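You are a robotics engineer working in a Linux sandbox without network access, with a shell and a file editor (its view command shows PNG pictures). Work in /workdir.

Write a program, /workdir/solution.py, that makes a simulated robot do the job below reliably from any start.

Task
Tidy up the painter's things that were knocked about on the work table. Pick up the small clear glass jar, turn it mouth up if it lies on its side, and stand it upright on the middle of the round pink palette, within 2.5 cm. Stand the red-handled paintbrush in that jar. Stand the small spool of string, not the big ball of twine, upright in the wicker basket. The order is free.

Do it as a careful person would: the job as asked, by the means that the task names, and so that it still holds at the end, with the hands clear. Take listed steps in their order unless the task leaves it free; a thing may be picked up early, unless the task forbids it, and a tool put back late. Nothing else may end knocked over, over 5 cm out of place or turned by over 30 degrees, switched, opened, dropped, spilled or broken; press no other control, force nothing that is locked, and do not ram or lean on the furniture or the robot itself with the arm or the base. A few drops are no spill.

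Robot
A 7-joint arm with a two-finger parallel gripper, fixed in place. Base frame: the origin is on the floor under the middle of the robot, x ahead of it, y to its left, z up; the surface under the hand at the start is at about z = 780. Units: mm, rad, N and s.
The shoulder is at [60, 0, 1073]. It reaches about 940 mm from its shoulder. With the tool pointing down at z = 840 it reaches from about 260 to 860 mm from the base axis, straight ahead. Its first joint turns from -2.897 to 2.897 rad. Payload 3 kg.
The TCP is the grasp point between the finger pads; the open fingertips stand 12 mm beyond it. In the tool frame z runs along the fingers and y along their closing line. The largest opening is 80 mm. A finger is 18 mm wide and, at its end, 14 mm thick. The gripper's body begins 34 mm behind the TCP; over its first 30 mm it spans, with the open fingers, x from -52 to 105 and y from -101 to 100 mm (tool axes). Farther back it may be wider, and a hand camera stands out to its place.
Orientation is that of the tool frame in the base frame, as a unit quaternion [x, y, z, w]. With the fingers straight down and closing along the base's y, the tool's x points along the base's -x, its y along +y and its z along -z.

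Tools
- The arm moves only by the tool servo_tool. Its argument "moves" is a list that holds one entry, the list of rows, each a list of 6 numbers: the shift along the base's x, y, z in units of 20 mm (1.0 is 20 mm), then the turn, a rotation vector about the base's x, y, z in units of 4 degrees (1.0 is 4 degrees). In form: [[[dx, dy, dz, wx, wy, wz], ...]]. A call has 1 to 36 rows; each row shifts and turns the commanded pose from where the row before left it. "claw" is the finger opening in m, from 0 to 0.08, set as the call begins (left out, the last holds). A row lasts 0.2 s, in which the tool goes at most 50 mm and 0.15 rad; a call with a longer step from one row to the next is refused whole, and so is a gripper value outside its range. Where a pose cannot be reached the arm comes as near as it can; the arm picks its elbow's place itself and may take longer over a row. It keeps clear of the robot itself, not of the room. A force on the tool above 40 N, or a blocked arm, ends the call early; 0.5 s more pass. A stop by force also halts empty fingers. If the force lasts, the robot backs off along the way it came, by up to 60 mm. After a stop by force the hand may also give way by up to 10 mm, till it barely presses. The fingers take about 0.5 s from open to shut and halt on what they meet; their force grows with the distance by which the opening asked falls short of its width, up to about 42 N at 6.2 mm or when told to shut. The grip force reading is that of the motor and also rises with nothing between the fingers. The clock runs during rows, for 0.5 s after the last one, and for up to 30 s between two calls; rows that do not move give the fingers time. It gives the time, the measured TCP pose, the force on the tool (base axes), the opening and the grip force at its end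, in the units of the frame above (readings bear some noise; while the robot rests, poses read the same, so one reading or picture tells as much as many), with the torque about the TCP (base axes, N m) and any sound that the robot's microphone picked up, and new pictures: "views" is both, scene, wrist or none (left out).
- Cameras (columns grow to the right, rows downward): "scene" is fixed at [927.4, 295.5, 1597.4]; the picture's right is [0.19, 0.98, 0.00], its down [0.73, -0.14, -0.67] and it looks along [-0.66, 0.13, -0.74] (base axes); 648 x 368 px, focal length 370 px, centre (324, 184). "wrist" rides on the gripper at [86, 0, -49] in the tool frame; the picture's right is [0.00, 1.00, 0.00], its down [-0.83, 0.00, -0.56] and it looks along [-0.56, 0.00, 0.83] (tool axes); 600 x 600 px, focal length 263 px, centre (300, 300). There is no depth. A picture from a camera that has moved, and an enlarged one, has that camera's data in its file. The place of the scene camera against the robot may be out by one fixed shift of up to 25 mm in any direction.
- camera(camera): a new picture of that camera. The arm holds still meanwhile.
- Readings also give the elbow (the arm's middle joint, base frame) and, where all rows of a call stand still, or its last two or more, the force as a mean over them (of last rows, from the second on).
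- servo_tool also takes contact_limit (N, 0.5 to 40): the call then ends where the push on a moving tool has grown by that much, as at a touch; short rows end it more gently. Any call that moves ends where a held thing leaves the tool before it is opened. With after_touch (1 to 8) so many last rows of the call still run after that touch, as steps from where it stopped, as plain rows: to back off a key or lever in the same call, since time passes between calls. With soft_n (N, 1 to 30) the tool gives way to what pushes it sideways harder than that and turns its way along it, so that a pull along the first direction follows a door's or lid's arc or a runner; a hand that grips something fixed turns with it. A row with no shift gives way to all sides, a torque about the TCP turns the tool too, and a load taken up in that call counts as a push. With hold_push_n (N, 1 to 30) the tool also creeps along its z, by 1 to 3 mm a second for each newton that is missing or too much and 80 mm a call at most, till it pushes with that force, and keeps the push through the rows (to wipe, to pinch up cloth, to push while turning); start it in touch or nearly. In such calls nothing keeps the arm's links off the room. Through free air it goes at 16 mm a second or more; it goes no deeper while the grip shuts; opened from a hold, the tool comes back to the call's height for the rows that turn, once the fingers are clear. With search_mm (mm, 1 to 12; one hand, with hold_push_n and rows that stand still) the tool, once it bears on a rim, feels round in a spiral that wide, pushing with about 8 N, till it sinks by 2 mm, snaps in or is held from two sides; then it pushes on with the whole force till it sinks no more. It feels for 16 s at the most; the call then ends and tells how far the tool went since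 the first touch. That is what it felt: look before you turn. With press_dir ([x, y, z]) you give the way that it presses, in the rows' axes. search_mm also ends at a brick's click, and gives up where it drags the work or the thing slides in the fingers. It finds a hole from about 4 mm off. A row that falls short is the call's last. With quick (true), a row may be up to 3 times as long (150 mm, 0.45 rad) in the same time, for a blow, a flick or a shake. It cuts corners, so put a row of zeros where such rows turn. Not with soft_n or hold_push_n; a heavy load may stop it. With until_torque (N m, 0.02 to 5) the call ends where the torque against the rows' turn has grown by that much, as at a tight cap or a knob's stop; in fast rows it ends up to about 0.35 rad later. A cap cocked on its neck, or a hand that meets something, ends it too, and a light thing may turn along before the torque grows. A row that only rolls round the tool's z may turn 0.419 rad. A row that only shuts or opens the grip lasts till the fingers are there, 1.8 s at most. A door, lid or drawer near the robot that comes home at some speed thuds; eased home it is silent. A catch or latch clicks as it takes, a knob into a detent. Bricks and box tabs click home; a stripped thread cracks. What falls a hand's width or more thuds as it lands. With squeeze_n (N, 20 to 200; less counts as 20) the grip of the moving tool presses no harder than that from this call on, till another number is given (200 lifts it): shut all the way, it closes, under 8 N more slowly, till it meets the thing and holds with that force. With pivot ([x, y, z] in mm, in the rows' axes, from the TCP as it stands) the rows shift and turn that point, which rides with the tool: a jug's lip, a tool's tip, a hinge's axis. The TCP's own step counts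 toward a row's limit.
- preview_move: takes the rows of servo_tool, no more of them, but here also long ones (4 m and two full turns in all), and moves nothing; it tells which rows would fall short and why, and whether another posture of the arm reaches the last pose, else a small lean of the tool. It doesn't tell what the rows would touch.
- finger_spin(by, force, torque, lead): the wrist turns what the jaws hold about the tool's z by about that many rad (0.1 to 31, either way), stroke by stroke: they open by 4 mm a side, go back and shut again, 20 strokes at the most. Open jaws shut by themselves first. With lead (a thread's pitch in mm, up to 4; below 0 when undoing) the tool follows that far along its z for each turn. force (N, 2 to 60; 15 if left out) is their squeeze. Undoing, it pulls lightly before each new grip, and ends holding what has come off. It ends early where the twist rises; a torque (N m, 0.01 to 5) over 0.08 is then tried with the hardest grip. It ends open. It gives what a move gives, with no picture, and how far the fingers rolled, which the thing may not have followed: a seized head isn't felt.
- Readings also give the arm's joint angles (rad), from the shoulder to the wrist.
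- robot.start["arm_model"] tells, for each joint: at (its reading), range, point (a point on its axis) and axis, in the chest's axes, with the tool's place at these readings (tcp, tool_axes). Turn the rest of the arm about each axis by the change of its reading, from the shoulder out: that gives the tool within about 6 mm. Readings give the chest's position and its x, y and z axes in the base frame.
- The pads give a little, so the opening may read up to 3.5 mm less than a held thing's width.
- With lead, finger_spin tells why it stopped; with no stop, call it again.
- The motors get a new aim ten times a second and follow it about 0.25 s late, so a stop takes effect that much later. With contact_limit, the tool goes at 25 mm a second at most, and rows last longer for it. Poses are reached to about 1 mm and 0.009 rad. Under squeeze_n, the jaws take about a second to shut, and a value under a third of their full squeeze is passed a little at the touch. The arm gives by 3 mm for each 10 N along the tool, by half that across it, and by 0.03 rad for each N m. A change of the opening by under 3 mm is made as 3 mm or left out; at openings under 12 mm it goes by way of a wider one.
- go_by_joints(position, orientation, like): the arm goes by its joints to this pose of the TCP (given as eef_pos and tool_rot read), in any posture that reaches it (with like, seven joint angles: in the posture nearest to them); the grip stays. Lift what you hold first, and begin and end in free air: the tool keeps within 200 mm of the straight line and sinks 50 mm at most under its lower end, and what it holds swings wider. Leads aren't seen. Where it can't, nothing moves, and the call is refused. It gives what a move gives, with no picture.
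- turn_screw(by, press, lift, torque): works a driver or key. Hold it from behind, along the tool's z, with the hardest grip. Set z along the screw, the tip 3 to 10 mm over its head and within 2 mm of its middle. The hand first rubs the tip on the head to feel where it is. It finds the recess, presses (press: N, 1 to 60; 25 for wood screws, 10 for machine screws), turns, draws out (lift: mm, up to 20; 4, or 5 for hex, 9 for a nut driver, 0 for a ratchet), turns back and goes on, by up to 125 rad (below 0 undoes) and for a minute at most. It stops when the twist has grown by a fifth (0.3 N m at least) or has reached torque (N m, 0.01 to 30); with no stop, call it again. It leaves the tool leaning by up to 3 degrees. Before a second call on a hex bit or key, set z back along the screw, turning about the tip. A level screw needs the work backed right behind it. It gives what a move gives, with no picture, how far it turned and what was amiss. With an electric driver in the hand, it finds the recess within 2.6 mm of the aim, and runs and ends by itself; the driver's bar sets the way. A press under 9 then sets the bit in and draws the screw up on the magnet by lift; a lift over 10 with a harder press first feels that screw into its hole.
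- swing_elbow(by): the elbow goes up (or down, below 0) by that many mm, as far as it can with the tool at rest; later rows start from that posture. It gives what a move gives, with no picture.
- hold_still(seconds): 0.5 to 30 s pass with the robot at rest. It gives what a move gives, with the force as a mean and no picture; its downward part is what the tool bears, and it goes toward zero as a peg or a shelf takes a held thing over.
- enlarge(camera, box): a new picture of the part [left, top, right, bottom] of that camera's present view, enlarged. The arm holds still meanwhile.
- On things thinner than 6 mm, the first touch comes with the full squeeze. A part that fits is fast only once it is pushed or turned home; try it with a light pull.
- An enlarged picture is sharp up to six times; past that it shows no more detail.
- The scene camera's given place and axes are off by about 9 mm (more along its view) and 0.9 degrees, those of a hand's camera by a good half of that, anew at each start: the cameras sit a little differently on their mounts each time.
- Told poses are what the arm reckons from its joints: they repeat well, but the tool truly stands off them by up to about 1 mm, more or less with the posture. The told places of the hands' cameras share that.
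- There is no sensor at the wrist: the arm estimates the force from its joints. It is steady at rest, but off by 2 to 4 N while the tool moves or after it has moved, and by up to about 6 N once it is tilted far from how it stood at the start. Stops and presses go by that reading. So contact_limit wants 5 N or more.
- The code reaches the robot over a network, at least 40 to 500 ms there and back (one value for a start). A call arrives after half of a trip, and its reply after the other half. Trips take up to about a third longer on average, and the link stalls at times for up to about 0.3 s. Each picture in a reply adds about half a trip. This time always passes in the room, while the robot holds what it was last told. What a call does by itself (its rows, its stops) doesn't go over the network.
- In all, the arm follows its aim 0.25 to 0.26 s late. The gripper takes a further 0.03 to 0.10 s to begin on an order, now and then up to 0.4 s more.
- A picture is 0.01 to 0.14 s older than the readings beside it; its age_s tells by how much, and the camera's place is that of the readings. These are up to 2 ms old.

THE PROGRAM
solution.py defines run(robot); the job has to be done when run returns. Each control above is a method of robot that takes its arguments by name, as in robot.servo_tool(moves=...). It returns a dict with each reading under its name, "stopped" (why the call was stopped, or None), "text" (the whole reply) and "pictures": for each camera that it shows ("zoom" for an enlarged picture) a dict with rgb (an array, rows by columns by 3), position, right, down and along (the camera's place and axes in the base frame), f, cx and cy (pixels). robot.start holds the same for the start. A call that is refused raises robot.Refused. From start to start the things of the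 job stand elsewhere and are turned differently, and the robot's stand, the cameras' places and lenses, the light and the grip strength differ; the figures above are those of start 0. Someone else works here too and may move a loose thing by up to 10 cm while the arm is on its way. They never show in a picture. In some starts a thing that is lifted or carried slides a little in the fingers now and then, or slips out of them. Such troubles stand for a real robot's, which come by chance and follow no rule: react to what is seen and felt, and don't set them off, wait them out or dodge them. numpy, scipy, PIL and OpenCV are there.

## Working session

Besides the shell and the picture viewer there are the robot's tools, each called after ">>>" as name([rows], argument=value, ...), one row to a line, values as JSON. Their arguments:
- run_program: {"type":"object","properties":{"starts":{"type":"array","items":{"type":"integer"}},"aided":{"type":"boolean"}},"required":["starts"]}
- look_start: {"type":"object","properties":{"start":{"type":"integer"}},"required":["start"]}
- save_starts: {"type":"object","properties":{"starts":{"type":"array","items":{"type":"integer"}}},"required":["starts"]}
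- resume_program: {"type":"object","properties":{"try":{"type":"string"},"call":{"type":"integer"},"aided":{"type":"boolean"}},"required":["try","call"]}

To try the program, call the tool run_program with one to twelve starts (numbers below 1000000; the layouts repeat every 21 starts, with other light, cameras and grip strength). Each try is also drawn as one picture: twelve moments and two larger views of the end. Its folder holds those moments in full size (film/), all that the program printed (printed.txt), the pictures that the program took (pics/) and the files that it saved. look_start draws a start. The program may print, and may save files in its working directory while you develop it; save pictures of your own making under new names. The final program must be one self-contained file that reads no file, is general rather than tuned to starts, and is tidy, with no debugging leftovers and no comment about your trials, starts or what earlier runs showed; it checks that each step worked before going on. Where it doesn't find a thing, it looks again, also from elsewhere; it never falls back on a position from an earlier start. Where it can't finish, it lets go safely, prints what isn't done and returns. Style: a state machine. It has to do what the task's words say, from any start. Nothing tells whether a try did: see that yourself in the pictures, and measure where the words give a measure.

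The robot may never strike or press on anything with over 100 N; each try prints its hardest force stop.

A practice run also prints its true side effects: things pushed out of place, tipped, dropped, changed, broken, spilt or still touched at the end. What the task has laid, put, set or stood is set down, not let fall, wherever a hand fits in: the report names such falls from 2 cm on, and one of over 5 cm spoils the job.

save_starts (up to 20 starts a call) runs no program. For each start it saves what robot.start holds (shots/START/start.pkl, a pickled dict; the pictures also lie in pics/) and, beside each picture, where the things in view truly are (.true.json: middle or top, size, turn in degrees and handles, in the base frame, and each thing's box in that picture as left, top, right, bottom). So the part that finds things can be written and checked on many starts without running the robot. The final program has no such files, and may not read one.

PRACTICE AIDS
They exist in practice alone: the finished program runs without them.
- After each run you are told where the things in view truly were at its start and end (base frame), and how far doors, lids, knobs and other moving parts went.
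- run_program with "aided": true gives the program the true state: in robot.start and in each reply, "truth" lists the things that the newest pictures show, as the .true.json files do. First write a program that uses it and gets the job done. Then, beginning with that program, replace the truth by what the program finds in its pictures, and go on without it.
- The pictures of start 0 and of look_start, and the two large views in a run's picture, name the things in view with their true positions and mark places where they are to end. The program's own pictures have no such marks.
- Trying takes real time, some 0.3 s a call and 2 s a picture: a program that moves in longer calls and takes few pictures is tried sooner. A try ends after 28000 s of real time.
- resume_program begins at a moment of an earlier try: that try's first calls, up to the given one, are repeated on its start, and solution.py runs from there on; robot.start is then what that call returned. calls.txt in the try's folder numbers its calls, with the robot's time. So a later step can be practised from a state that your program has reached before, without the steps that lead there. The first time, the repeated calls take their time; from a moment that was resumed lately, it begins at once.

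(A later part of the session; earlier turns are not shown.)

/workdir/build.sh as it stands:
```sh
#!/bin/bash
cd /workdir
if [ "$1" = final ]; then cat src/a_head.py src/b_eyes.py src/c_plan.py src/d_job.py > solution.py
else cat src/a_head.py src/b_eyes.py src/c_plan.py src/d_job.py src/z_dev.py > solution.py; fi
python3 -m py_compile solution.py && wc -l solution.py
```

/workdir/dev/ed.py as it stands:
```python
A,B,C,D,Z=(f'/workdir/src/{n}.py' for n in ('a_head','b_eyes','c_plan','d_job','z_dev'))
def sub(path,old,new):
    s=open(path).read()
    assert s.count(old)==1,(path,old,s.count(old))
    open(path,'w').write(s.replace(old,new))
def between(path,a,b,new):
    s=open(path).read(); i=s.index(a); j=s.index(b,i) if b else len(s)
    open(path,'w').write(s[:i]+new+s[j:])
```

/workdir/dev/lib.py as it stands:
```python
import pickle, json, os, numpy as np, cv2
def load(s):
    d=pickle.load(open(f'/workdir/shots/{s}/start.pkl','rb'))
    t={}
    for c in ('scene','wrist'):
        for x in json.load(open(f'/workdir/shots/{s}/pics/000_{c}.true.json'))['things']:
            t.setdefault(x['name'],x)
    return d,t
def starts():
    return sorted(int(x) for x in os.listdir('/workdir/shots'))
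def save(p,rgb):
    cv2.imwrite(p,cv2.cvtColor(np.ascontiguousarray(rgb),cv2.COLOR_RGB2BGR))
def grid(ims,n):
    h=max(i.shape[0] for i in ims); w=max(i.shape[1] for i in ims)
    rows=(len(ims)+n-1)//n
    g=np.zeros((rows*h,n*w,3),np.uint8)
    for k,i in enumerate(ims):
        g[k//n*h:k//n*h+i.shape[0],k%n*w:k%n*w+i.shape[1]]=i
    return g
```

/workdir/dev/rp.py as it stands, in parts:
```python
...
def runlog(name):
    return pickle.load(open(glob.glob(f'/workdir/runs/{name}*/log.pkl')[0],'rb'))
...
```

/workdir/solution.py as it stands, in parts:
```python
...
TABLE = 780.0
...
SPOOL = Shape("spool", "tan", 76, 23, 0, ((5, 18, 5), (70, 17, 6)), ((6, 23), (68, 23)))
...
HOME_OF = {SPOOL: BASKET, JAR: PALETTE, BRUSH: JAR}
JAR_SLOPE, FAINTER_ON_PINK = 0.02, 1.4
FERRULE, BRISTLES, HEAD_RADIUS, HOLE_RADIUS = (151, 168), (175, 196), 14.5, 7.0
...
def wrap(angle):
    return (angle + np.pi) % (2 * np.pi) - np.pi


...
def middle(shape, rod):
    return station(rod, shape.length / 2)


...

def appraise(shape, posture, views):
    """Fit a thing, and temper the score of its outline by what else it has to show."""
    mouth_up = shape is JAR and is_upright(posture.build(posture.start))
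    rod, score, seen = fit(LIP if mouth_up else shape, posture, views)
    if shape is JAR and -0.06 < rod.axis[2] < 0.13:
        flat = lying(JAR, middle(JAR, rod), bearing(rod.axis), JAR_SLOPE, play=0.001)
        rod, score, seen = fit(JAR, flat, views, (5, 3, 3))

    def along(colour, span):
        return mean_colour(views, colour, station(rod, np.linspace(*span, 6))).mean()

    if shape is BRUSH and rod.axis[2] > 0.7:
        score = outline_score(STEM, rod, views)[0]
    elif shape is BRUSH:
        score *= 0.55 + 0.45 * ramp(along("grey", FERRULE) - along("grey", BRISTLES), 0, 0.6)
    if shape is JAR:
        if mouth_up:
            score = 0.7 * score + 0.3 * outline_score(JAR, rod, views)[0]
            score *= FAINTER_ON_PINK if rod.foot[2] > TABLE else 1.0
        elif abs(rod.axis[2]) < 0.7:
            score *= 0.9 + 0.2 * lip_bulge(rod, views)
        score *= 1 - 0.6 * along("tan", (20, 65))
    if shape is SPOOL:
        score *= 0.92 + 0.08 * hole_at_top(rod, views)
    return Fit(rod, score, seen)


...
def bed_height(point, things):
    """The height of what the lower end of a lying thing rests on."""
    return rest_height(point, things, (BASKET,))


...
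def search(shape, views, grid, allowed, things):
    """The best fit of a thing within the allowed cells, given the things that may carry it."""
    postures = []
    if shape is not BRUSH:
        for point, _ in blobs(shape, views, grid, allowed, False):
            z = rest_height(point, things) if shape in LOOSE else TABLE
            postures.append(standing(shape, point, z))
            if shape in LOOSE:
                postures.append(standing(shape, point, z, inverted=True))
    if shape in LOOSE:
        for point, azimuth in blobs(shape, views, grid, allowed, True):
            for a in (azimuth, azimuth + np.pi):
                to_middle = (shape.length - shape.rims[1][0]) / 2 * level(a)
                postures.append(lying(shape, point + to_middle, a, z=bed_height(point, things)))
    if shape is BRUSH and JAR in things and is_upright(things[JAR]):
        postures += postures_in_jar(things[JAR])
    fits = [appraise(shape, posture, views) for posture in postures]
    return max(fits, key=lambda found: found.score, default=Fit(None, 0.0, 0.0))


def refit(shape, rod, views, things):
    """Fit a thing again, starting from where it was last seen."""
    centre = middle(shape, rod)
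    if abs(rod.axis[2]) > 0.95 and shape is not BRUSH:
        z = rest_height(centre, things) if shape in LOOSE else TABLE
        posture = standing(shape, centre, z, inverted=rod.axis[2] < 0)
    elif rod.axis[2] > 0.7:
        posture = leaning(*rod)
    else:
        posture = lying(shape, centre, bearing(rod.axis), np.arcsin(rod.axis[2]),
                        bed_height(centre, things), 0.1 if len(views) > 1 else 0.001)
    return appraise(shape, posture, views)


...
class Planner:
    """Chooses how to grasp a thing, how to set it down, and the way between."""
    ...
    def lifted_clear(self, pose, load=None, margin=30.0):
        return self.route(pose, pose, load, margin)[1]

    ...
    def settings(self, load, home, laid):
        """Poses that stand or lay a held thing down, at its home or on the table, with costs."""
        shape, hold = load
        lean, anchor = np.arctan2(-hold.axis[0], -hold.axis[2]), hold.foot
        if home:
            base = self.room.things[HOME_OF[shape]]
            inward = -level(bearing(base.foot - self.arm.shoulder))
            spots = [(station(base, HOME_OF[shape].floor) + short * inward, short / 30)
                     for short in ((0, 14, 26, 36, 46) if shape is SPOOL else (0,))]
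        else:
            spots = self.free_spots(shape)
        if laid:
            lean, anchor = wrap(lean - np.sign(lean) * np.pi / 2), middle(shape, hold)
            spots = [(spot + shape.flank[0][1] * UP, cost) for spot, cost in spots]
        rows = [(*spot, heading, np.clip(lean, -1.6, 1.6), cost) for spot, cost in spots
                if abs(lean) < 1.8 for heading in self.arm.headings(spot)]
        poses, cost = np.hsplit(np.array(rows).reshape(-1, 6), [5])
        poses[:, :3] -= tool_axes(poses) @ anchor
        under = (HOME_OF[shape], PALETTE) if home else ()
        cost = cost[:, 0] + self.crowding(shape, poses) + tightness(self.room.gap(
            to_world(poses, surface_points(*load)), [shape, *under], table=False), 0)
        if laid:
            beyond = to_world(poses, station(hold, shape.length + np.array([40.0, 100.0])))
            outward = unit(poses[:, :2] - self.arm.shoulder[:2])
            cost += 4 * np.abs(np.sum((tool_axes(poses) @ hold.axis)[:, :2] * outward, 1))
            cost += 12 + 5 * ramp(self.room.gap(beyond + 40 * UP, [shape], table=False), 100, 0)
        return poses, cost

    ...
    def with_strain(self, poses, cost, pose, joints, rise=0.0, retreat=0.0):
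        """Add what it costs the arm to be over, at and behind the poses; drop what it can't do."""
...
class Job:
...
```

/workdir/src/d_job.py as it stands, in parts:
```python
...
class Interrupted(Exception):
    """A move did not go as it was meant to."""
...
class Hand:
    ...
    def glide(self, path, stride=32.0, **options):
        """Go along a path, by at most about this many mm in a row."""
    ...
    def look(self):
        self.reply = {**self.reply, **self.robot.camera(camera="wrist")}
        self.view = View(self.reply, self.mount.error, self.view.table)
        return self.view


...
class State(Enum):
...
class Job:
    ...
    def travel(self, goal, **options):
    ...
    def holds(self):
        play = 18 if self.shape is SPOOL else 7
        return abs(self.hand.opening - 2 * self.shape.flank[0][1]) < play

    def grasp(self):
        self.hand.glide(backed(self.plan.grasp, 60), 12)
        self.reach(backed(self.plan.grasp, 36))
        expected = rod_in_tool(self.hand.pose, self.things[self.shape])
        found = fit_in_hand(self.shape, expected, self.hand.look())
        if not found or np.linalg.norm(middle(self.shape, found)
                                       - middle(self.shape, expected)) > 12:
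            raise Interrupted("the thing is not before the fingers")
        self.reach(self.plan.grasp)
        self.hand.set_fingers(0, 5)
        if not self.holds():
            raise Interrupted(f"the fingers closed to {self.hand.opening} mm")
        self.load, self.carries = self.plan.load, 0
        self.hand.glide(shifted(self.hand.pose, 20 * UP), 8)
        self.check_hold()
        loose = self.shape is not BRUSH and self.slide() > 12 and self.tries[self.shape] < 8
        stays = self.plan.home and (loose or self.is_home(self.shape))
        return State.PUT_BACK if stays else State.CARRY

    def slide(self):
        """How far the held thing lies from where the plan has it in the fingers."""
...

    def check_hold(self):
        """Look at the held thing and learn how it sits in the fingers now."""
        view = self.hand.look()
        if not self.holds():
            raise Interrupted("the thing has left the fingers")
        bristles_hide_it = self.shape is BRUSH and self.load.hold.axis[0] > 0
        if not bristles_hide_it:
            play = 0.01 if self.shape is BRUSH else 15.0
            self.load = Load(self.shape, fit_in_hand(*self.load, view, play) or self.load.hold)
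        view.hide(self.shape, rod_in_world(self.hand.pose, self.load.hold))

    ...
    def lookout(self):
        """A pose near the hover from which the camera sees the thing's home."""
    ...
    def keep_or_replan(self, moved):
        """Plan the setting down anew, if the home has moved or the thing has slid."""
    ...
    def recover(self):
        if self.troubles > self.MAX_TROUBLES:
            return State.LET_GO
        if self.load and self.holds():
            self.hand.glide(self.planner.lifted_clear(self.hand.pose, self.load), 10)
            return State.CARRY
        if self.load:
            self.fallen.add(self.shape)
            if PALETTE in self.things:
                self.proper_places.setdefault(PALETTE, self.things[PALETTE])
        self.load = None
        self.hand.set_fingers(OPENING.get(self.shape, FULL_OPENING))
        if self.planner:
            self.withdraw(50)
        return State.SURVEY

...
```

```bash
cd /workdir && cat > /tmp/e1.py <<'E'
exec(open('/workdir/dev/ed.py').read())
sub(A,"JAR_SLOPE, FAINTER_ON_PINK = 0.02, 1.4","JAR_SLOPE, FAINTER_ON_PINK, HIDDEN_BY_WICKER = 0.02, 1.4, 1.4")
sub(B,"def appraise(shape, posture, views):","def appraise(shape, posture, views, things):")
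sub(B,"""        score *= 0.92 + 0.08 * hole_at_top(rod, views)
""","""        score *= 0.92 + 0.08 * hole_at_top(rod, views)
        score *= HIDDEN_BY_WICKER if bed_height(middle(shape, rod), things) > TABLE else 1.0
""")
sub(B,"fits = [appraise(shape, posture, views) for","fits = [appraise(shape, posture, views, things) for")
sub(B,"    return appraise(shape, posture, views)\n","    return appraise(shape, posture, views, things)\n")
E
python3 /tmp/e1.py
cat > dev/hook_lay.py <<'E'

# ---- dev experiment: lay the spool on the table first (odd calls: also stand it up inverted), spool only
_stage = [0]
_easy, _prepare, _release, _hole, _is_due = Planner.easy_settings, Job.prepare, Job.release, hole_at_top, Job.is_due
_INVERT = INVERT_FLAG
def _easy2(p, load, home, pose, joints):
    if _stage[0] == 0:
        if home: return np.zeros((0, 5)), np.zeros(0)
        return p.with_strain(*p.settings(load, False, True), pose, joints, 20, 85)
    if _stage[0] == 1 and _INVERT:
        if home: return np.zeros((0, 5)), np.zeros(0)
        return p.with_strain(*p.settings(load, False, False), pose, joints, 20, 85)
    return _easy(p, load, home, pose, joints)
Planner.easy_settings = _easy2
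def _release2(j):
    _stage[0] += 1
    r = _release(j)
    del j.things[SPOOL]
    return r
Job.release = _release2
def hole_at_top(rod, views):
    return _hole(rod, views) * (-1 if _stage[0] == 1 and _INVERT else 1)
Job.is_due = lambda j, s: s is SPOOL and _is_due(j, s)
E
./build.sh && sed 's/INVERT_FLAG/False/' dev/hook_lay.py >> solution.py && python3 -m py_compile solution.py
```

```text
1850 solution.py
```

>>> run_program(starts=[21,22,24,25,26,27], aided=true)

```text
start 21: the program ran to its end; ended at 179 s after 84 calls; force stops 0; side effects: none; picture: runs/026_start21/film.png
truly, at the start (base frame, mm): brush jar middle [398.0, 378.0, 811.0], turned -140.0 degrees; round palette middle [308.0, 499.0, 786.0], turned 6.0 degrees; string spool middle [227.0, 614.0, 818.0], turned 28.0 degrees; wicker basket top [594.0, 641.0, 786.0], turned -30.0 degrees; wash brush middle [137.0, 431.0, 786.0], turned -48.0 degrees; wash brush jar top [425.0, 350.0, 810.0], turned -140.0 degrees; twine ball middle [478.0, 285.0, 829.0], turned 135.0 degrees; wicker basket middle [594.0, 641.0, 830.0], turned -30.0 degrees
truly, at the end (base frame, mm): brush jar middle [398.0, 378.0, 811.0], turned -140.0 degrees; round palette middle [308.0, 499.0, 786.0], turned 6.0 degrees; string spool middle [595.0, 641.0, 824.0], turned 63.0 degrees; wicker basket top [594.0, 641.0, 786.0], turned -31.0 degrees; wash brush middle [137.0, 431.0, 786.0], turned -48.0 degrees; wash brush jar top [425.0, 350.0, 810.0], turned -140.0 degrees
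truly, parts that move: stickered laptop lid turns from 0 (shut) to 135 (open) degrees: 107 at the start, 107 to 107 on the way, 107 at the end
Not done: the jar does not stand on the middle of the palette; the brush does not stand in the jar

start 22: the program ran to its end; ended at 198 s after 91 calls; force stops 5, the hardest at 58 N; side effects: none; picture: runs/026_start22/film.png
truly, at the start (base frame, mm): brush jar middle [434.0, 343.0, 811.0], turned -140.0 degrees; round palette middle [260.0, 446.0, 786.0], turned -103.0 degrees; string spool middle [361.0, 560.0, 818.0], turned -178.0 degrees; wicker basket top [657.0, 633.0, 786.0], turned 75.0 degrees; wash brush middle [291.0, 197.0, 786.0], turned -44.0 degrees; wash brush jar top [461.0, 315.0, 810.0], turned -140.0 degrees
truly, at the end (base frame, mm): brush jar middle [434.0, 343.0, 811.0], turned -140.0 degrees; round palette middle [260.0, 446.0, 786.0], turned -103.0 degrees; string spool middle [656.0, 635.0, 824.0], turned -161.0 degrees; wicker basket top [657.0, 633.0, 786.0], turned 75.0 degrees; wash brush middle [291.0, 197.0, 786.0], turned -44.0 degrees; wash brush jar top [461.0, 315.0, 810.0], turned -140.0 degrees; twine offcut middle [5.0, 646.0, 782.0]
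truly, parts that move: stickered laptop lid turns from 0 (shut) to 135 (open) degrees: 107 at the start, 107 to 107 on the way, 107 at the end
carry was interrupted: stopped in row 15: the force on the tool passed its limit at 45 N (the readings are from after the stop); the commanded pose is now the measured one
carry was interrupted: stopped in row 3: the force on the tool passed its limit at 54 N (the readings are from after the stop); the commanded pose is now the measured one
carry was interrupted: stopped in row 3: the force on the tool passed its limit at 56 N (the readings are from after the stop); the commanded pose is now the measured one
carry was interrupted: stopped in row 3: the force on the tool passed its limit at 45 N (the readings are from after the stop); the commanded pose is now the measured one
carry was interrupted: stopped in row 3: the force on the tool passed its limit at 58 N (the readings are from after the stop); the commanded pose is now the measured one
Not done: the jar does not stand on the middle of the palette; the brush does not stand in the jar

start 24: the program ran to its end; ended at 207 s after 86 calls; force stops 0; side effects: none; picture: runs/026_start24/film.png
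truly, at the start (base frame, mm): brush jar middle [549.0, -64.0, 811.0], turned 175.0 degrees; round palette middle [491.0, 259.0, 786.0], turned 179.0 degrees; string spool middle [329.0, 474.0, 818.0], turned -59.0 degrees; wicker basket top [911.0, -13.0, 786.0], turned 101.0 degrees; wash brush middle [380.0, -7.0, 786.0], turned 175.0 degrees; wash brush jar top [548.0, -103.0, 810.0], turned 175.0 degrees; card set middle [655.0, 382.0, 828.0], turned 117.0 degrees; card set middle [649.0, 387.0, 825.0], turned 112.0 degrees; card set middle [645.0, 386.0, 822.0], turned 120.0 degrees; card set middle [640.0, 388.0, 819.0], turned 108.0 degrees; card set middle [638.0, 393.0, 816.0], turned 116.0 degrees; paperback book middle [643.0, 364.0, 797.0], turned 110.0 degrees
truly, at the end (base frame, mm): brush jar middle [549.0, -64.0, 811.0], turned 175.0 degrees; round palette middle [491.0, 259.0, 786.0], turned 179.0 degrees; string spool middle [912.0, -12.0, 824.0], turned -61.0 degrees; wicker basket top [911.0, -13.0, 786.0], turned 101.0 degrees; wash brush middle [380.0, -7.0, 786.0], turned 175.0 degrees
truly, parts that move: stickered laptop lid turns from 0 (shut) to 135 (open) degrees: 107 at the start, 107 to 107 on the way, 107 at the end
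Not done: the jar does not stand on the middle of the palette; the brush does not stand in the jar

start 25: the program ran to its end; ended at 305 s after 149 calls; force stops 0; side effects: none; picture: runs/026_start25/film.png
truly, at the start (base frame, mm): brush jar middle [481.0, -14.0, 811.0], turned 4.0 degrees; round palette middle [517.0, 239.0, 786.0], turned -17.0 degrees; string spool middle [338.0, 304.0, 818.0], turned -31.0 degrees; wicker basket top [869.0, 56.0, 786.0], turned -20.0 degrees; wash brush middle [423.0, 66.0, 786.0], turned 26.0 degrees; wash brush jar top [481.0, -52.0, 810.0], turned 4.0 degrees; twine ball middle [490.0, -136.0, 829.0], turned 90.0 degrees
truly, at the end (base frame, mm): brush jar middle [481.0, -14.0, 811.0], turned 4.0 degrees; round palette middle [517.0, 239.0, 786.0], turned -17.0 degrees; string spool middle [869.0, 58.0, 824.0], turned 44.0 degrees; wicker basket top [869.0, 56.0, 786.0], turned -20.0 degrees; wash brush middle [423.0, 66.0, 786.0], turned 26.0 degrees; wash brush jar top [481.0, -52.0, 810.0], turned 4.0 degrees; twine offcut middle [410.0, 504.0, 782.0]
truly, parts that move: stickered laptop lid turns from 0 (shut) to 135 (open) degrees: 107 at the start, 107 to 107 on the way, 107 at the end
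grasp was interrupted: the thing is not before the fingers
carry was interrupted: no way to set it down
carry was interrupted: no way to set it down
carry was interrupted: no way to set it down
carry was interrupted: no way to set it down
carry was interrupted: no way to set it down
set_down was interrupted: stopped in row 6: the held thing left the tool; the commanded pose is now the measured one
Not done: the jar does not stand on the middle of the palette; the brush does not stand in the jar

start 26: the program ran to its end; ended at 230 s after 105 calls; force stops 0; side effects: none; picture: runs/026_start26/film.png
truly, at the start (base frame, mm): brush jar middle [378.0, -398.0, 811.0], turned 130.0 degrees; round palette middle [523.0, -223.0, 786.0], turned -2.0 degrees; string spool middle [595.0, 133.0, 818.0], turned 155.0 degrees; wicker basket top [668.0, -565.0, 786.0], turned -121.0 degrees; wash brush middle [445.0, -300.0, 786.0], turned -46.0 degrees; wash brush jar top [350.0, -425.0, 810.0], turned 130.0 degrees; twine ball middle [285.0, -478.0, 829.0], turned 45.0 degrees
truly, at the end (base frame, mm): brush jar middle [378.0, -398.0, 811.0], turned 130.0 degrees; round palette middle [523.0, -223.0, 786.0], turned -2.0 degrees; string spool middle [669.0, -564.0, 824.0], turned 144.0 degrees; wash brush middle [445.0, -300.0, 786.0], turned -46.0 degrees; wash brush jar top [350.0, -425.0, 810.0], turned 130.0 degrees; twine offcut middle [681.0, 31.0, 782.0]
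truly, parts that move: stickered laptop lid turns from 0 (shut) to 135 (open) degrees: 107 at the start, 107 to 107 on the way, 107 at the end
Not done: the jar does not stand on the middle of the palette; the brush does not stand in the jar

start 27: the program ran to its end; ended at 430 s after 213 calls; force stops 2, the hardest at 40 N; side effects: none; picture: runs/026_start27/film.png
truly, at the start (base frame, mm): brush jar middle [499.0, -64.0, 811.0], turned 175.0 degrees; round palette middle [523.0, 79.0, 786.0], turned 3.0 degrees; string spool middle [462.0, 307.0, 818.0], turned 175.0 degrees; wicker basket top [965.0, 14.0, 786.0], turned -2.0 degrees; wash brush middle [369.0, -14.0, 786.0], turned -110.0 degrees; wash brush jar top [498.0, -103.0, 810.0], turned 175.0 degrees; card set middle [605.0, 382.0, 828.0], turned 117.0 degrees; card set middle [599.0, 387.0, 825.0], turned 112.0 degrees; card set middle [595.0, 386.0, 822.0], turned 120.0 degrees; card set middle [590.0, 388.0, 819.0], turned 108.0 degrees; card set middle [588.0, 393.0, 816.0], turned 116.0 degrees; paperback book middle [593.0, 364.0, 797.0], turned 110.0 degrees; class timetable middle [643.0, 382.0, 808.0], its own corners [[741.0, 330.0, 791.0], [677.0, 487.0, 789.0], [542.0, 433.0, 814.0], [606.0, 275.0, 814.0]], 100% lying open; twine offcut middle [410.0, 454.0, 782.0]
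truly, at the end (base frame, mm): brush jar middle [499.0, -64.0, 811.0], turned 175.0 degrees; round palette middle [523.0, 79.0, 786.0], turned 3.0 degrees; string spool middle [931.0, 15.0, 824.0], turned -136.0 degrees; wicker basket top [965.0, 14.0, 786.0], turned -2.0 degrees; wash brush middle [369.0, -14.0, 786.0], turned -110.0 degrees; wash brush jar top [498.0, -103.0, 810.0], turned 175.0 degrees; card set middle [605.0, 382.0, 828.0], turned 117.0 degrees; card set middle [599.0, 387.0, 825.0], turned 112.0 degrees; card set middle [595.0, 386.0, 822.0], turned 120.0 degrees; card set middle [590.0, 388.0, 819.0], turned 108.0 degrees; card set middle [588.0, 393.0, 816.0], turned 116.0 degrees; twine offcut middle [410.0, 454.0, 782.0]; paperback book middle [593.0, 364.0, 797.0], turned 110.0 degrees; class timetable middle [643.0, 382.0, 808.0], its own corners [[741.0, 330.0, 791.0], [677.0, 487.0, 789.0], [542.0, 433.0, 814.0], [606.0, 275.0, 814.0]], 100% lying open
truly, parts that move: stickered laptop lid turns from 0 (shut) to 135 (open) degrees: 107 at the start, 107 to 107 on the way, 107 at the end
carry was interrupted: stopped in row 9: the force on the tool passed its limit at 40 N (the readings are from after the stop); the commanded pose is now the measured one
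carry was interrupted: stopped in row 4: the force on the tool passed its limit at 40 N (the readings are from after the stop); the commanded pose is now the measured one
carry was interrupted: the arm fell short
recover was interrupted: the arm fell short
carry was interrupted: the arm fell short
recover was interrupted: the arm fell short
unwind was interrupted: stopped in row 5: the held thing left the tool; the commanded pose is now the measured one
grasp was interrupted: the thing is not before the fingers
carry was interrupted: stopped in row 15: the held thing left the tool; the commanded pose is now the measured one
Not done: the jar does not stand on the middle of the palette; the brush does not stand in the jar
```

```bash
cd /workdir && dev/sum.sh 026_start | cut -c1-220
```

```text
===== 026_start21
PREP#24 no plan
PREP#24 plan cost 18.4 spool home=False g=[227. 614. 831.][270. 0.] s=[587. 134. 816.][269. 0.]
PREP#58 plan cost 6.8 spool home=True g=[587. 134. 841.][373. -17.] s=[595. 641. 847.][409. -17.] | tops 182 198
===== 026_start22
INSP#16 search basket 0.39 seen 1.9 [652. 616. 830.] [0. 0. 1.] err [-4.85 -17.26] tiltNone
PREP#24 no plan
PREP#24 plan cost 16.8 spool home=False g=[361. 561. 831.][272. 0.] s=[81. 521. 816.][268. 0.]
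CARR#34 #35 z=865.1 w=44.3 F=[-0.4, -0.4, 1.6] stopped in row 15: the force on the tool passed its limit at 45 N (the readings are from after the stop); the 
CARR#34 !! carry stopped in row 15: the force on the tool passed its limit at 45 N (the readings are from after the stop); the commanded pose is now the measured one
CARR#36 #37 z=863.4 w=44.3 F=[-0.6, -0.5, -1.4] stopped in row 3: the force on the tool passed its limit at 54 N (the readings are from after the stop); the c
CARR#36 !! carry stopped in row 3: the force on the tool passed its limit at 54 N (the readings are from after the stop); the commanded pose is now the measured one
CARR#38 #39 z=862.7 w=44.3 F=[-1.5, -0.9, 1.7] stopped in row 3: the force on the tool passed its limit at 56 N (the readings are from after the stop); the c
CARR#38 !! carry stopped in row 3: the force on the tool passed its limit at 56 N (the readings are from after the stop); the commanded pose is now the measured one
CARR#40 #41 z=862.3 w=44.3 F=[-1.1, -1.0, 4.1] stopped in row 3: the force on the tool passed its limit at 45 N (the readings are from after the stop); the c
CARR#40 !! carry stopped in row 3: the force on the tool passed its limit at 45 N (the readings are from after the stop); the commanded pose is now the measured one
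CARR#42 #43 z=863.1 w=44.3 F=[-0.2, -0.6, -2.1] stopped in row 3: the force on the tool passed its limit at 58 N (the readings are from after the stop); the c
CARR#42 !! carry stopped in row 3: the force on the tool passed its limit at 58 N (the readings are from after the stop); the commanded pose is now the measured one
PREP#65 plan cost 9.1 spool home=True g=[362. 560. 847.][391. -30.] s=[657. 635. 853.][406. -30.] | tops 87 87 88 86 98 91 199
===== 026_start24
PREP#24 no plan
PREP#24 plan cost 17.1 spool home=False g=[328. 473. 831.][211. 0.] s=[408. 393. 816.][214. 0.]
PREP#58 plan cost 6.9 spool home=True g=[409. 394. 836.][363. -17.] s=[911. -13. 842.][358. -17.] | tops 87 184 183
===== 026_start25
INSP#16 search basket 0.91 seen 1.9 [862. 54. 830.] [0. 0. 1.] err [-7.01 -2.42] tiltNone
PREP#24 no plan
PREP#24 plan cost 16.1 spool home=False g=[337. 304. 836.][213. 0.] s=[377. 384. 821.][216. 0.]
GRAS#27 hold NONE err [11.29 73.63 0.] tilt0
GRAS#27 !! grasp the thing is not before the fingers
SURV#33 refit spool -0.02 seen 2.6 [325. 286. 818.] [0. 0. 1.] err [-0.67 55.51 0.] tilt0
PREP#49 no plan
PREP#49 plan cost 18.8 spool home=False g=[326. 230. 831.][191. 0.] s=[366. 390. 816.][187. 0.]
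GRAS#52 hold sc 0.83 d=14 [-0. -1. 55.] 9.4 w=44.6 at [325. 230. 851.] err [5.07 0.4 -5.23] tilt0 mine9
CARR#59 hold sc 0.77 d=2 [-2. -1. 56.] 9.5 w=44.6 at [366. 390. 836.] err [6.96 0.38 -6.33] tilt0 mine9
CARR#59 no plan
CARR#59 !! carry no way to set it down
CARR#62 hold sc 0.77 d=1 [-2. -1. 56.] 8.5 w=44.6 at [366. 390. 836.] err [6.48 -0.41 -5.88] tilt0 mine8
CARR#62 no plan
CARR#62 !! carry no way to set it down
CARR#65 hold sc 0.76 d=1 [-2. -1. 56.] 9.1 w=44.6 at [366. 391. 836.] err [5.91 -0.57 -5.74] tilt0 mine9
CARR#65 no plan
CARR#65 !! carry no way to set it down
CARR#68 hold sc 0.76 d=0 [-2. -1. 56.] 9.2 w=44.6 at [366. 391. 836.] err [6.83 -0.53 -6.63] tilt0 mine9
CARR#68 no plan
CARR#68 !! carry no way to set it down
CARR#71 hold sc 0.76 d=0 [-2. -1. 56.] 8.8 w=44.6 at [366. 391. 836.] err [6.63 -0.88 -6.56] tilt0 mine9
CARR#71 no plan
CARR#71 !! carry no way to set it down
INSP#87 search basket 0.33 seen 1.7 [848. 58. 830.] [0. 0. 1.] err [-21.06 1.78] tiltNone
PREP#95 plan cost 6.9 spool home=True g=[326. 230. 836.][236. -17.] s=[869. 57. 842.][303. -17.]
SET_#107 #108 z=906.3 w=0.0 F=[0.0, -0.3, 0.3] stopped in row 6: the held thing left the tool; the commanded pose is now the measured one
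SET_#107 !! set_down stopped in row 6: the held thing left the tool; the commanded pose is now the measured one
SURV#111 refit spool 0.01 seen 2.6 [318. 237. 818.] [0. 0. 1.] err [-549.99 178.15 -6.] tilt0
INSP#119 search basket 0.52 seen 1.7 [883. 59. 830.] [0. 0. 1.] err [13.84 3.12] tiltNone
PREP#127 plan cost 8.1 spool home=True g=[867. 59. 857.][348. -10.] s=[870. 57. 857.][348. -10.] | tops 93 101 100 101 101 101 193
===== 026_start26
PREP#24 no plan
PREP#24 plan cost 16.2 spool home=False g=[596. 134. 836.][224. 0.] s=[596. -26. 821.][222. 0.]
PREP#58 plan cost 6.2 spool home=True g=[597. -26. 836.][311. -17.] s=[668. -565. 842.][316. -17.]
APPR#59 refit spool 0.00 seen 1.0 [609. -36. 818.] [0. 0. 1.] err [6.32 49.53 0.] tilt0
INSP#71 search basket 0.32 seen 1.7 [656. -549. 830.] [0. 0. 1.] err [-12.47 15.86] tiltNone
PREP#79 plan cost 6.2 spool home=True g=[604. -86. 836.][320. -17.] s=[669. -565. 842.][316. -17.] | tops 92 193
===== 026_start27
PREP#24 no plan
PREP#24 plan cost 14.9 spool home=False g=[463. 306. 831.][203. 0.] s=[383. 386. 816.][200. 0.]
GRAS#27 hold sc 0.87 d=22 [-1. -1. 73.] 0.1 w=45.1 at [462. 305. 851.] err [0.96 -0.49 -1.73] tilt0 mine0
CARR#34 #35 z=850.7 w=45.1 F=[0.4, -0.5, 0.5] stopped in row 9: the force on the tool passed its limit at 40 N (the readings are from after the stop); the c
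CARR#34 !! carry stopped in row 9: the force on the tool passed its limit at 40 N (the readings are from after the stop); the commanded pose is now the measured one
CARR#36 #37 z=850.6 w=45.0 F=[-0.4, -1.3, 4.0] stopped in row 4: the force on the tool passed its limit at 40 N (the readings are from after the stop); the c
CARR#36 !! carry stopped in row 4: the force on the tool passed its limit at 40 N (the readings are from after the stop); the commanded pose is now the measured one
CARR#38 !! carry the arm fell short
RECO#39 !! recover the arm fell short
UNWI#40 JOINTS swing_elbow [0.95 0.19 -0.07 2.39 0.02 0.56 0.51] [382.4, 386.6, 880.5] None
UNWI#40 SHORT row 1
CARR#42 !! carry the arm fell short
RECO#43 !! recover the arm fell short
UNWI#44 JOINTS swing_elbow [0.96 0.19 -0.08 2.39 0.04 0.57 0.49] [383.0, 386.9, 881.5] None
UNWI#44 SHORT row 1
UNWI#44 #46 z=929.4 w=0.0 F=[-0.1, 0.0, 0.1] stopped in row 5: the held thing left the tool; the commanded pose is now the measured one
UNWI#44 !! unwind stopped in row 5: the held thing left the tool; the commanded pose is now the measured one
SURV#50 refit spool 0.00 seen 3.0 [480. 298. 818.] [0. 0. 1.] err [96.88 -89.37 0.] tilt0
INSP#58 search basket 0.31 seen 1.8 [973. -7. 830.] [0. 0. 1.] err [7.67 -20.81] tiltNone
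PREP#66 no plan
PREP#66 plan cost 15.8 spool home=False g=[383. 387. 831.][200. 0.] s=[423. 267. 816.][202. 0.]
CARR#76 no plan
PREP#100 plan cost 14.2 spool home=True g=[423. 267. 851.][321. -23.] s=[930. 13. 857.][345. -23.]
GRAS#103 hold NONE err [55.16 -11.66 -0.] tilt0
GRAS#103 !! grasp the thing is not before the fingers
SURV#109 refit spool -0.00 seen 2.5 [423. 266. 818.] [0. 0. 1.] err [55.18 -11.55 0.] tilt0
INSP#117 search basket 0.91 seen 2.0 [957. 11. 830.] [0. 0. 1.] err [-7.62 -2.56] tiltNone
PREP#125 plan cost 14.3 spool home=True g=[368. 278. 851.][312. -23.] s=[930. 13. 857.][345. -23.]
GRAS#128 hold sc 0.89 d=15 [-33. -0. 79.] -22.4 w=43.8 at [368. 277. 871.] err [0.04 -0.97 -0.77] tilt1 mine0
PREP#155 plan cost 21.4 spool home=True g=[368. 277. 851.][252. -23.] s=[930. 10. 857.][375. -23.]
CARR#165 #166 z=934.6 w=0.0 F=[-0.9, -0.3, -2.8] stopped in row 15: the held thing left the tool; the commanded pose is now the measured one
CARR#165 !! carry stopped in row 15: the held thing left the tool; the commanded pose is now the measured one
SURV#169 refit spool 0.00 seen 1.7 [368. 277. 818.] [0. 0. 1.] err [-126.02 35.82 0.] tilt0
PREP#185 plan cost 14.3 spool home=True g=[494. 240. 851.][343. -23.] s=[931. 14. 857.][345. -23.] | tops 108 115 116 300 88 206 206 198
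```

View /workdir/runs/026_start22/film.png

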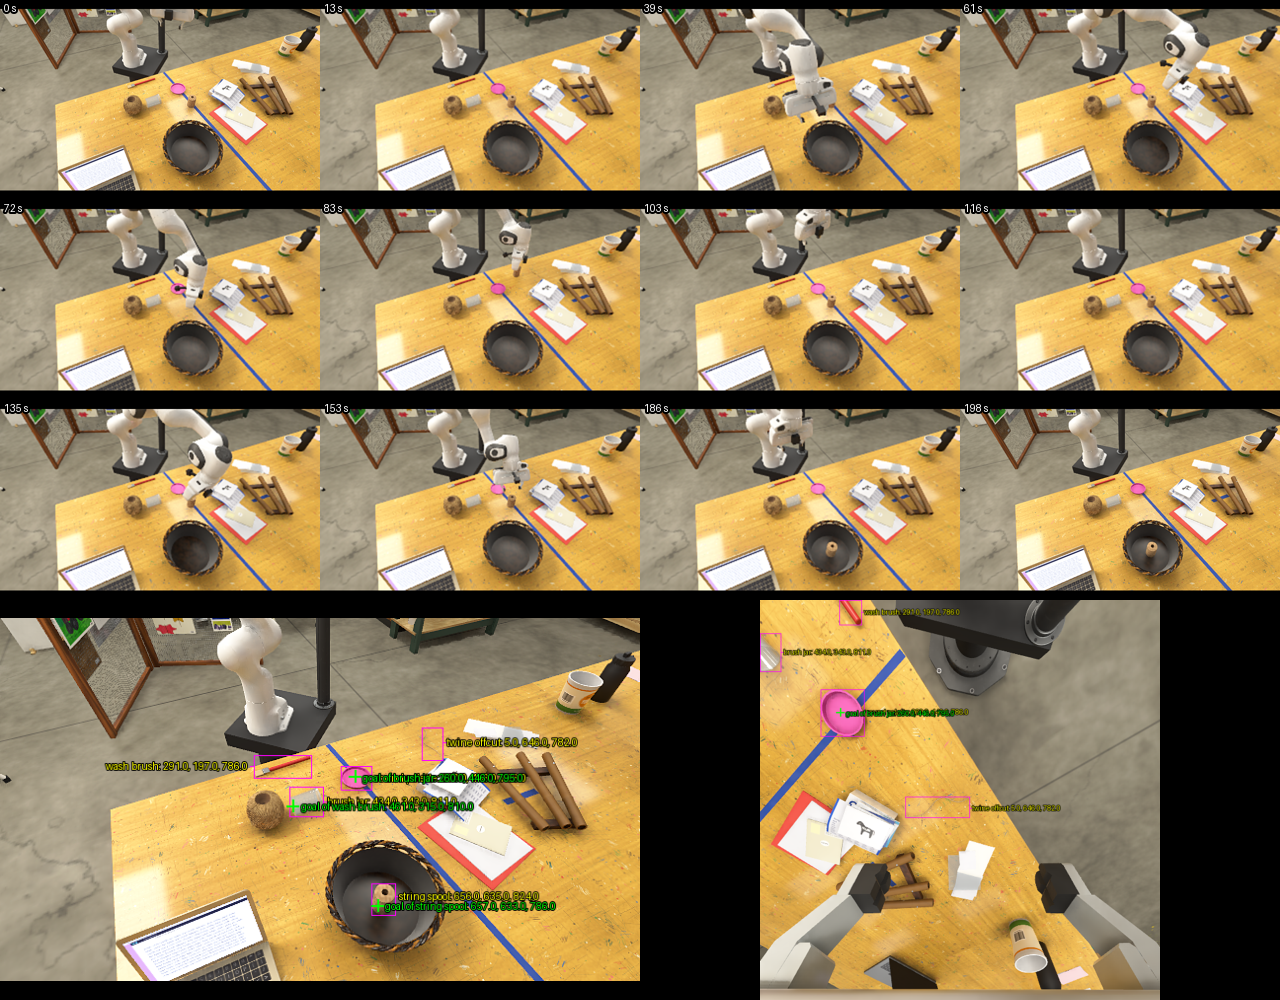

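```bash
cd /workdir && cat > /tmp/t7.py <<'E'
exec(open('/workdir/dev/rp.py').read())
for name,ks in (('026_start22',range(33,47)),('026_start27',range(33,48))):
    L=runlog(name); print(name)
    for k in ks:
        n,a,r=L[k]
        if isinstance(r,str): print(k,n,r); continue
        print(k,n,len(a['moves'][0]) if 'moves' in a else '',r.get('eef_pos'),r.get('contact_force'),r.get('width'),(r.get('stopped') or '')[:70], [l[:200] for l in r['text'].split('\n') if 'out of reach' in l or 'short' in l])
E
python3 /tmp/t7.py
```

```text
026_start22
33 servo_tool 4 [360.5, 561.2, 851.8] [-0.1, 0.5, -1.1] 45.3  []
34 camera  None None None  []
35 servo_tool 15 [85.1, 527.2, 865.1] [-0.4, -0.4, 1.6] 44.3 stopped in row 15: the force on the tool passed its limit at 45 N (the []
36 servo_tool 2 [85.4, 527.4, 865.1] [-1.0, 0.2, 0.4] 44.3  []
37 servo_tool 3 [86.4, 526.0, 863.4] [-0.6, -0.5, -1.4] 44.3 stopped in row 3: the force on the tool passed its limit at 54 N (the  []
38 servo_tool 2 [85.9, 526.2, 862.6] [-0.1, 1.0, -2.8] 44.3  []
39 servo_tool 3 [80.8, 524.2, 862.7] [-1.5, -0.9, 1.7] 44.3 stopped in row 3: the force on the tool passed its limit at 56 N (the  []
40 servo_tool 2 [80.8, 524.4, 862.7] [-1.3, -1.6, 2.1] 44.3  []
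41 servo_tool 3 [80.4, 524.4, 862.3] [-1.1, -1.0, 4.1] 44.3 stopped in row 3: the force on the tool passed its limit at 45 N (the  []
42 servo_tool 3 [81.4, 524.4, 878.0] [0.1, 0.5, -1.9] 44.0  []
43 servo_tool 3 [81.0, 523.0, 863.1] [-0.2, -0.6, -2.1] 44.3 stopped in row 3: the force on the tool passed its limit at 58 N (the  []
44 servo_tool 2 [81.0, 523.8, 862.9] [0.7, -1.0, 4.6] 44.3  []
45 servo_tool 13 [361.0, 560.8, 870.6] [0.1, 1.8, -1.5] 44.3  []
46 servo_tool 22 [361.2, 561.3, 863.3] [0.1, -0.2, 0.9] 44.3 stopped in row 7: the force on the tool changed by as much as was aske []
026_start27
33 servo_tool 4 [461.7, 305.4, 850.9] [-0.1, 0.5, -2.6] 45.1  []
34 camera  None None None  []
35 servo_tool 9 [382.0, 386.5, 850.7] [0.4, -0.5, 0.5] 45.1 stopped in row 9: the force on the tool passed its limit at 40 N (the  []
36 servo_tool 6 [381.2, 386.4, 894.8] [0.3, 0.1, -1.8] 45.0  []
37 servo_tool 4 [383.8, 386.5, 850.6] [-0.4, -1.3, 4.0] 45.0 stopped in row 4: the force on the tool passed its limit at 40 N (the  []
38 servo_tool 6 [383.9, 386.2, 895.6] [-0.8, 0.0, -2.3] 45.0  []
39 servo_tool 4 [382.3, 387.4, 850.5] [-7.8, -9.1, 32.9] 45.1  []
40 servo_tool 6 [382.4, 386.5, 880.6] [-0.5, -2.0, -2.0] 45.0  []
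41 swing_elbow  [382.4, 386.6, 880.5] [-0.5, -2.1, -1.9] 45.0  ['out of reach, approached as far as the arm can: row 1']
42 servo_tool 16 [381.8, 386.5, 1079.7] [1.1, -0.8, 0.1] 45.0  []
43 servo_tool 12 [383.3, 387.3, 850.7] [-7.7, -10.4, 33.9] 45.1  []
44 servo_tool 6 [383.0, 386.8, 881.5] [0.7, -0.6, -2.3] 45.0  []
45 swing_elbow  [383.0, 386.9, 881.5] [0.7, -0.6, -2.2] 45.0  ['out of reach, approached as far as the arm can: row 1']
46 servo_tool 16 [383.3, 386.3, 929.4] [-0.1, 0.0, 0.1] 0.0 stopped in row 5: the held thing left the tool; the commanded pose is  []
47 servo_tool 8 [382.9, 386.3, 1015.0] [0.6, 1.1, -2.5] 0.0  []
```

```bash
cd /workdir && cat > /tmp/e2.py <<'E'
exec(open('/workdir/dev/ed.py').read())
sub(C,"lean, anchor = wrap(lean - np.sign(lean) * np.pi / 2), middle(shape, hold)","lean, anchor = lean - np.copysign(np.pi / 2, lean), middle(shape, hold)")
sub(D,"""            return State.PUT_BACK
        self.travel(self.lookout() if""","""            return State.PUT_BACK
        self.keep_or_replan(False)
        self.travel(self.lookout() if""")
sub(D,"""        if self.load and self.holds():
            self.hand.glide(self.planner.lifted_clear(self.hand.pose, self.load), 10)
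            return State.CARRY
""","""        if self.load and self.holds():
            self.measure_hold()
            self.hand.glide(self.planner.lifted_clear(self.hand.pose, self.load), 10)
            return State.CARRY
""")
sub(D,'''    def check_hold(self):
        """Look at the held thing and learn how it sits in the fingers now."""
        view = self.hand.look()
        if not self.holds():
            raise Interrupted("the thing has left the fingers")
        bristles''','''    def check_hold(self):
        self.measure_hold()
        if not self.holds():
            raise Interrupted("the thing has left the fingers")

    def measure_hold(self):
        """Look at the held thing and learn how it sits in the fingers now."""
        view = self.hand.look()
        bristles''')
E
python3 /tmp/e2.py; grep -n "def check_hold" -A16 src/d_job.py; ./build.sh && sed 's/INVERT_FLAG/False/' dev/hook_lay.py >> solution.py && python3 -m py_compile solution.py
```

```text
418:    def check_hold(self):
419-        self.measure_hold()
420-        if not self.holds():
421-            raise Interrupted("the thing has left the fingers")
422-
423-    def measure_hold(self):
424-        """Look at the held thing and learn how it sits in the fingers now."""
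425-        view = self.hand.look()
426-        bristles_hide_it = self.shape is BRUSH and self.load.hold.axis[0] > 0
427-        if not bristles_hide_it:
428-            play = 0.01 if self.shape is BRUSH else 15.0
429-            self.load = Load(self.shape, fit_in_hand(*self.load, view, play) or self.load.hold)
430-        view.hide(self.shape, rod_in_world(self.hand.pose, self.load.hold))
431-
432-    def sight_of_home(self, poses):
433-        """How much of the rim of the thing's home shows from poses, and how steeply."""
434-        base, view = HOME_OF[self.shape], self.hand.view
1855 solution.py
```

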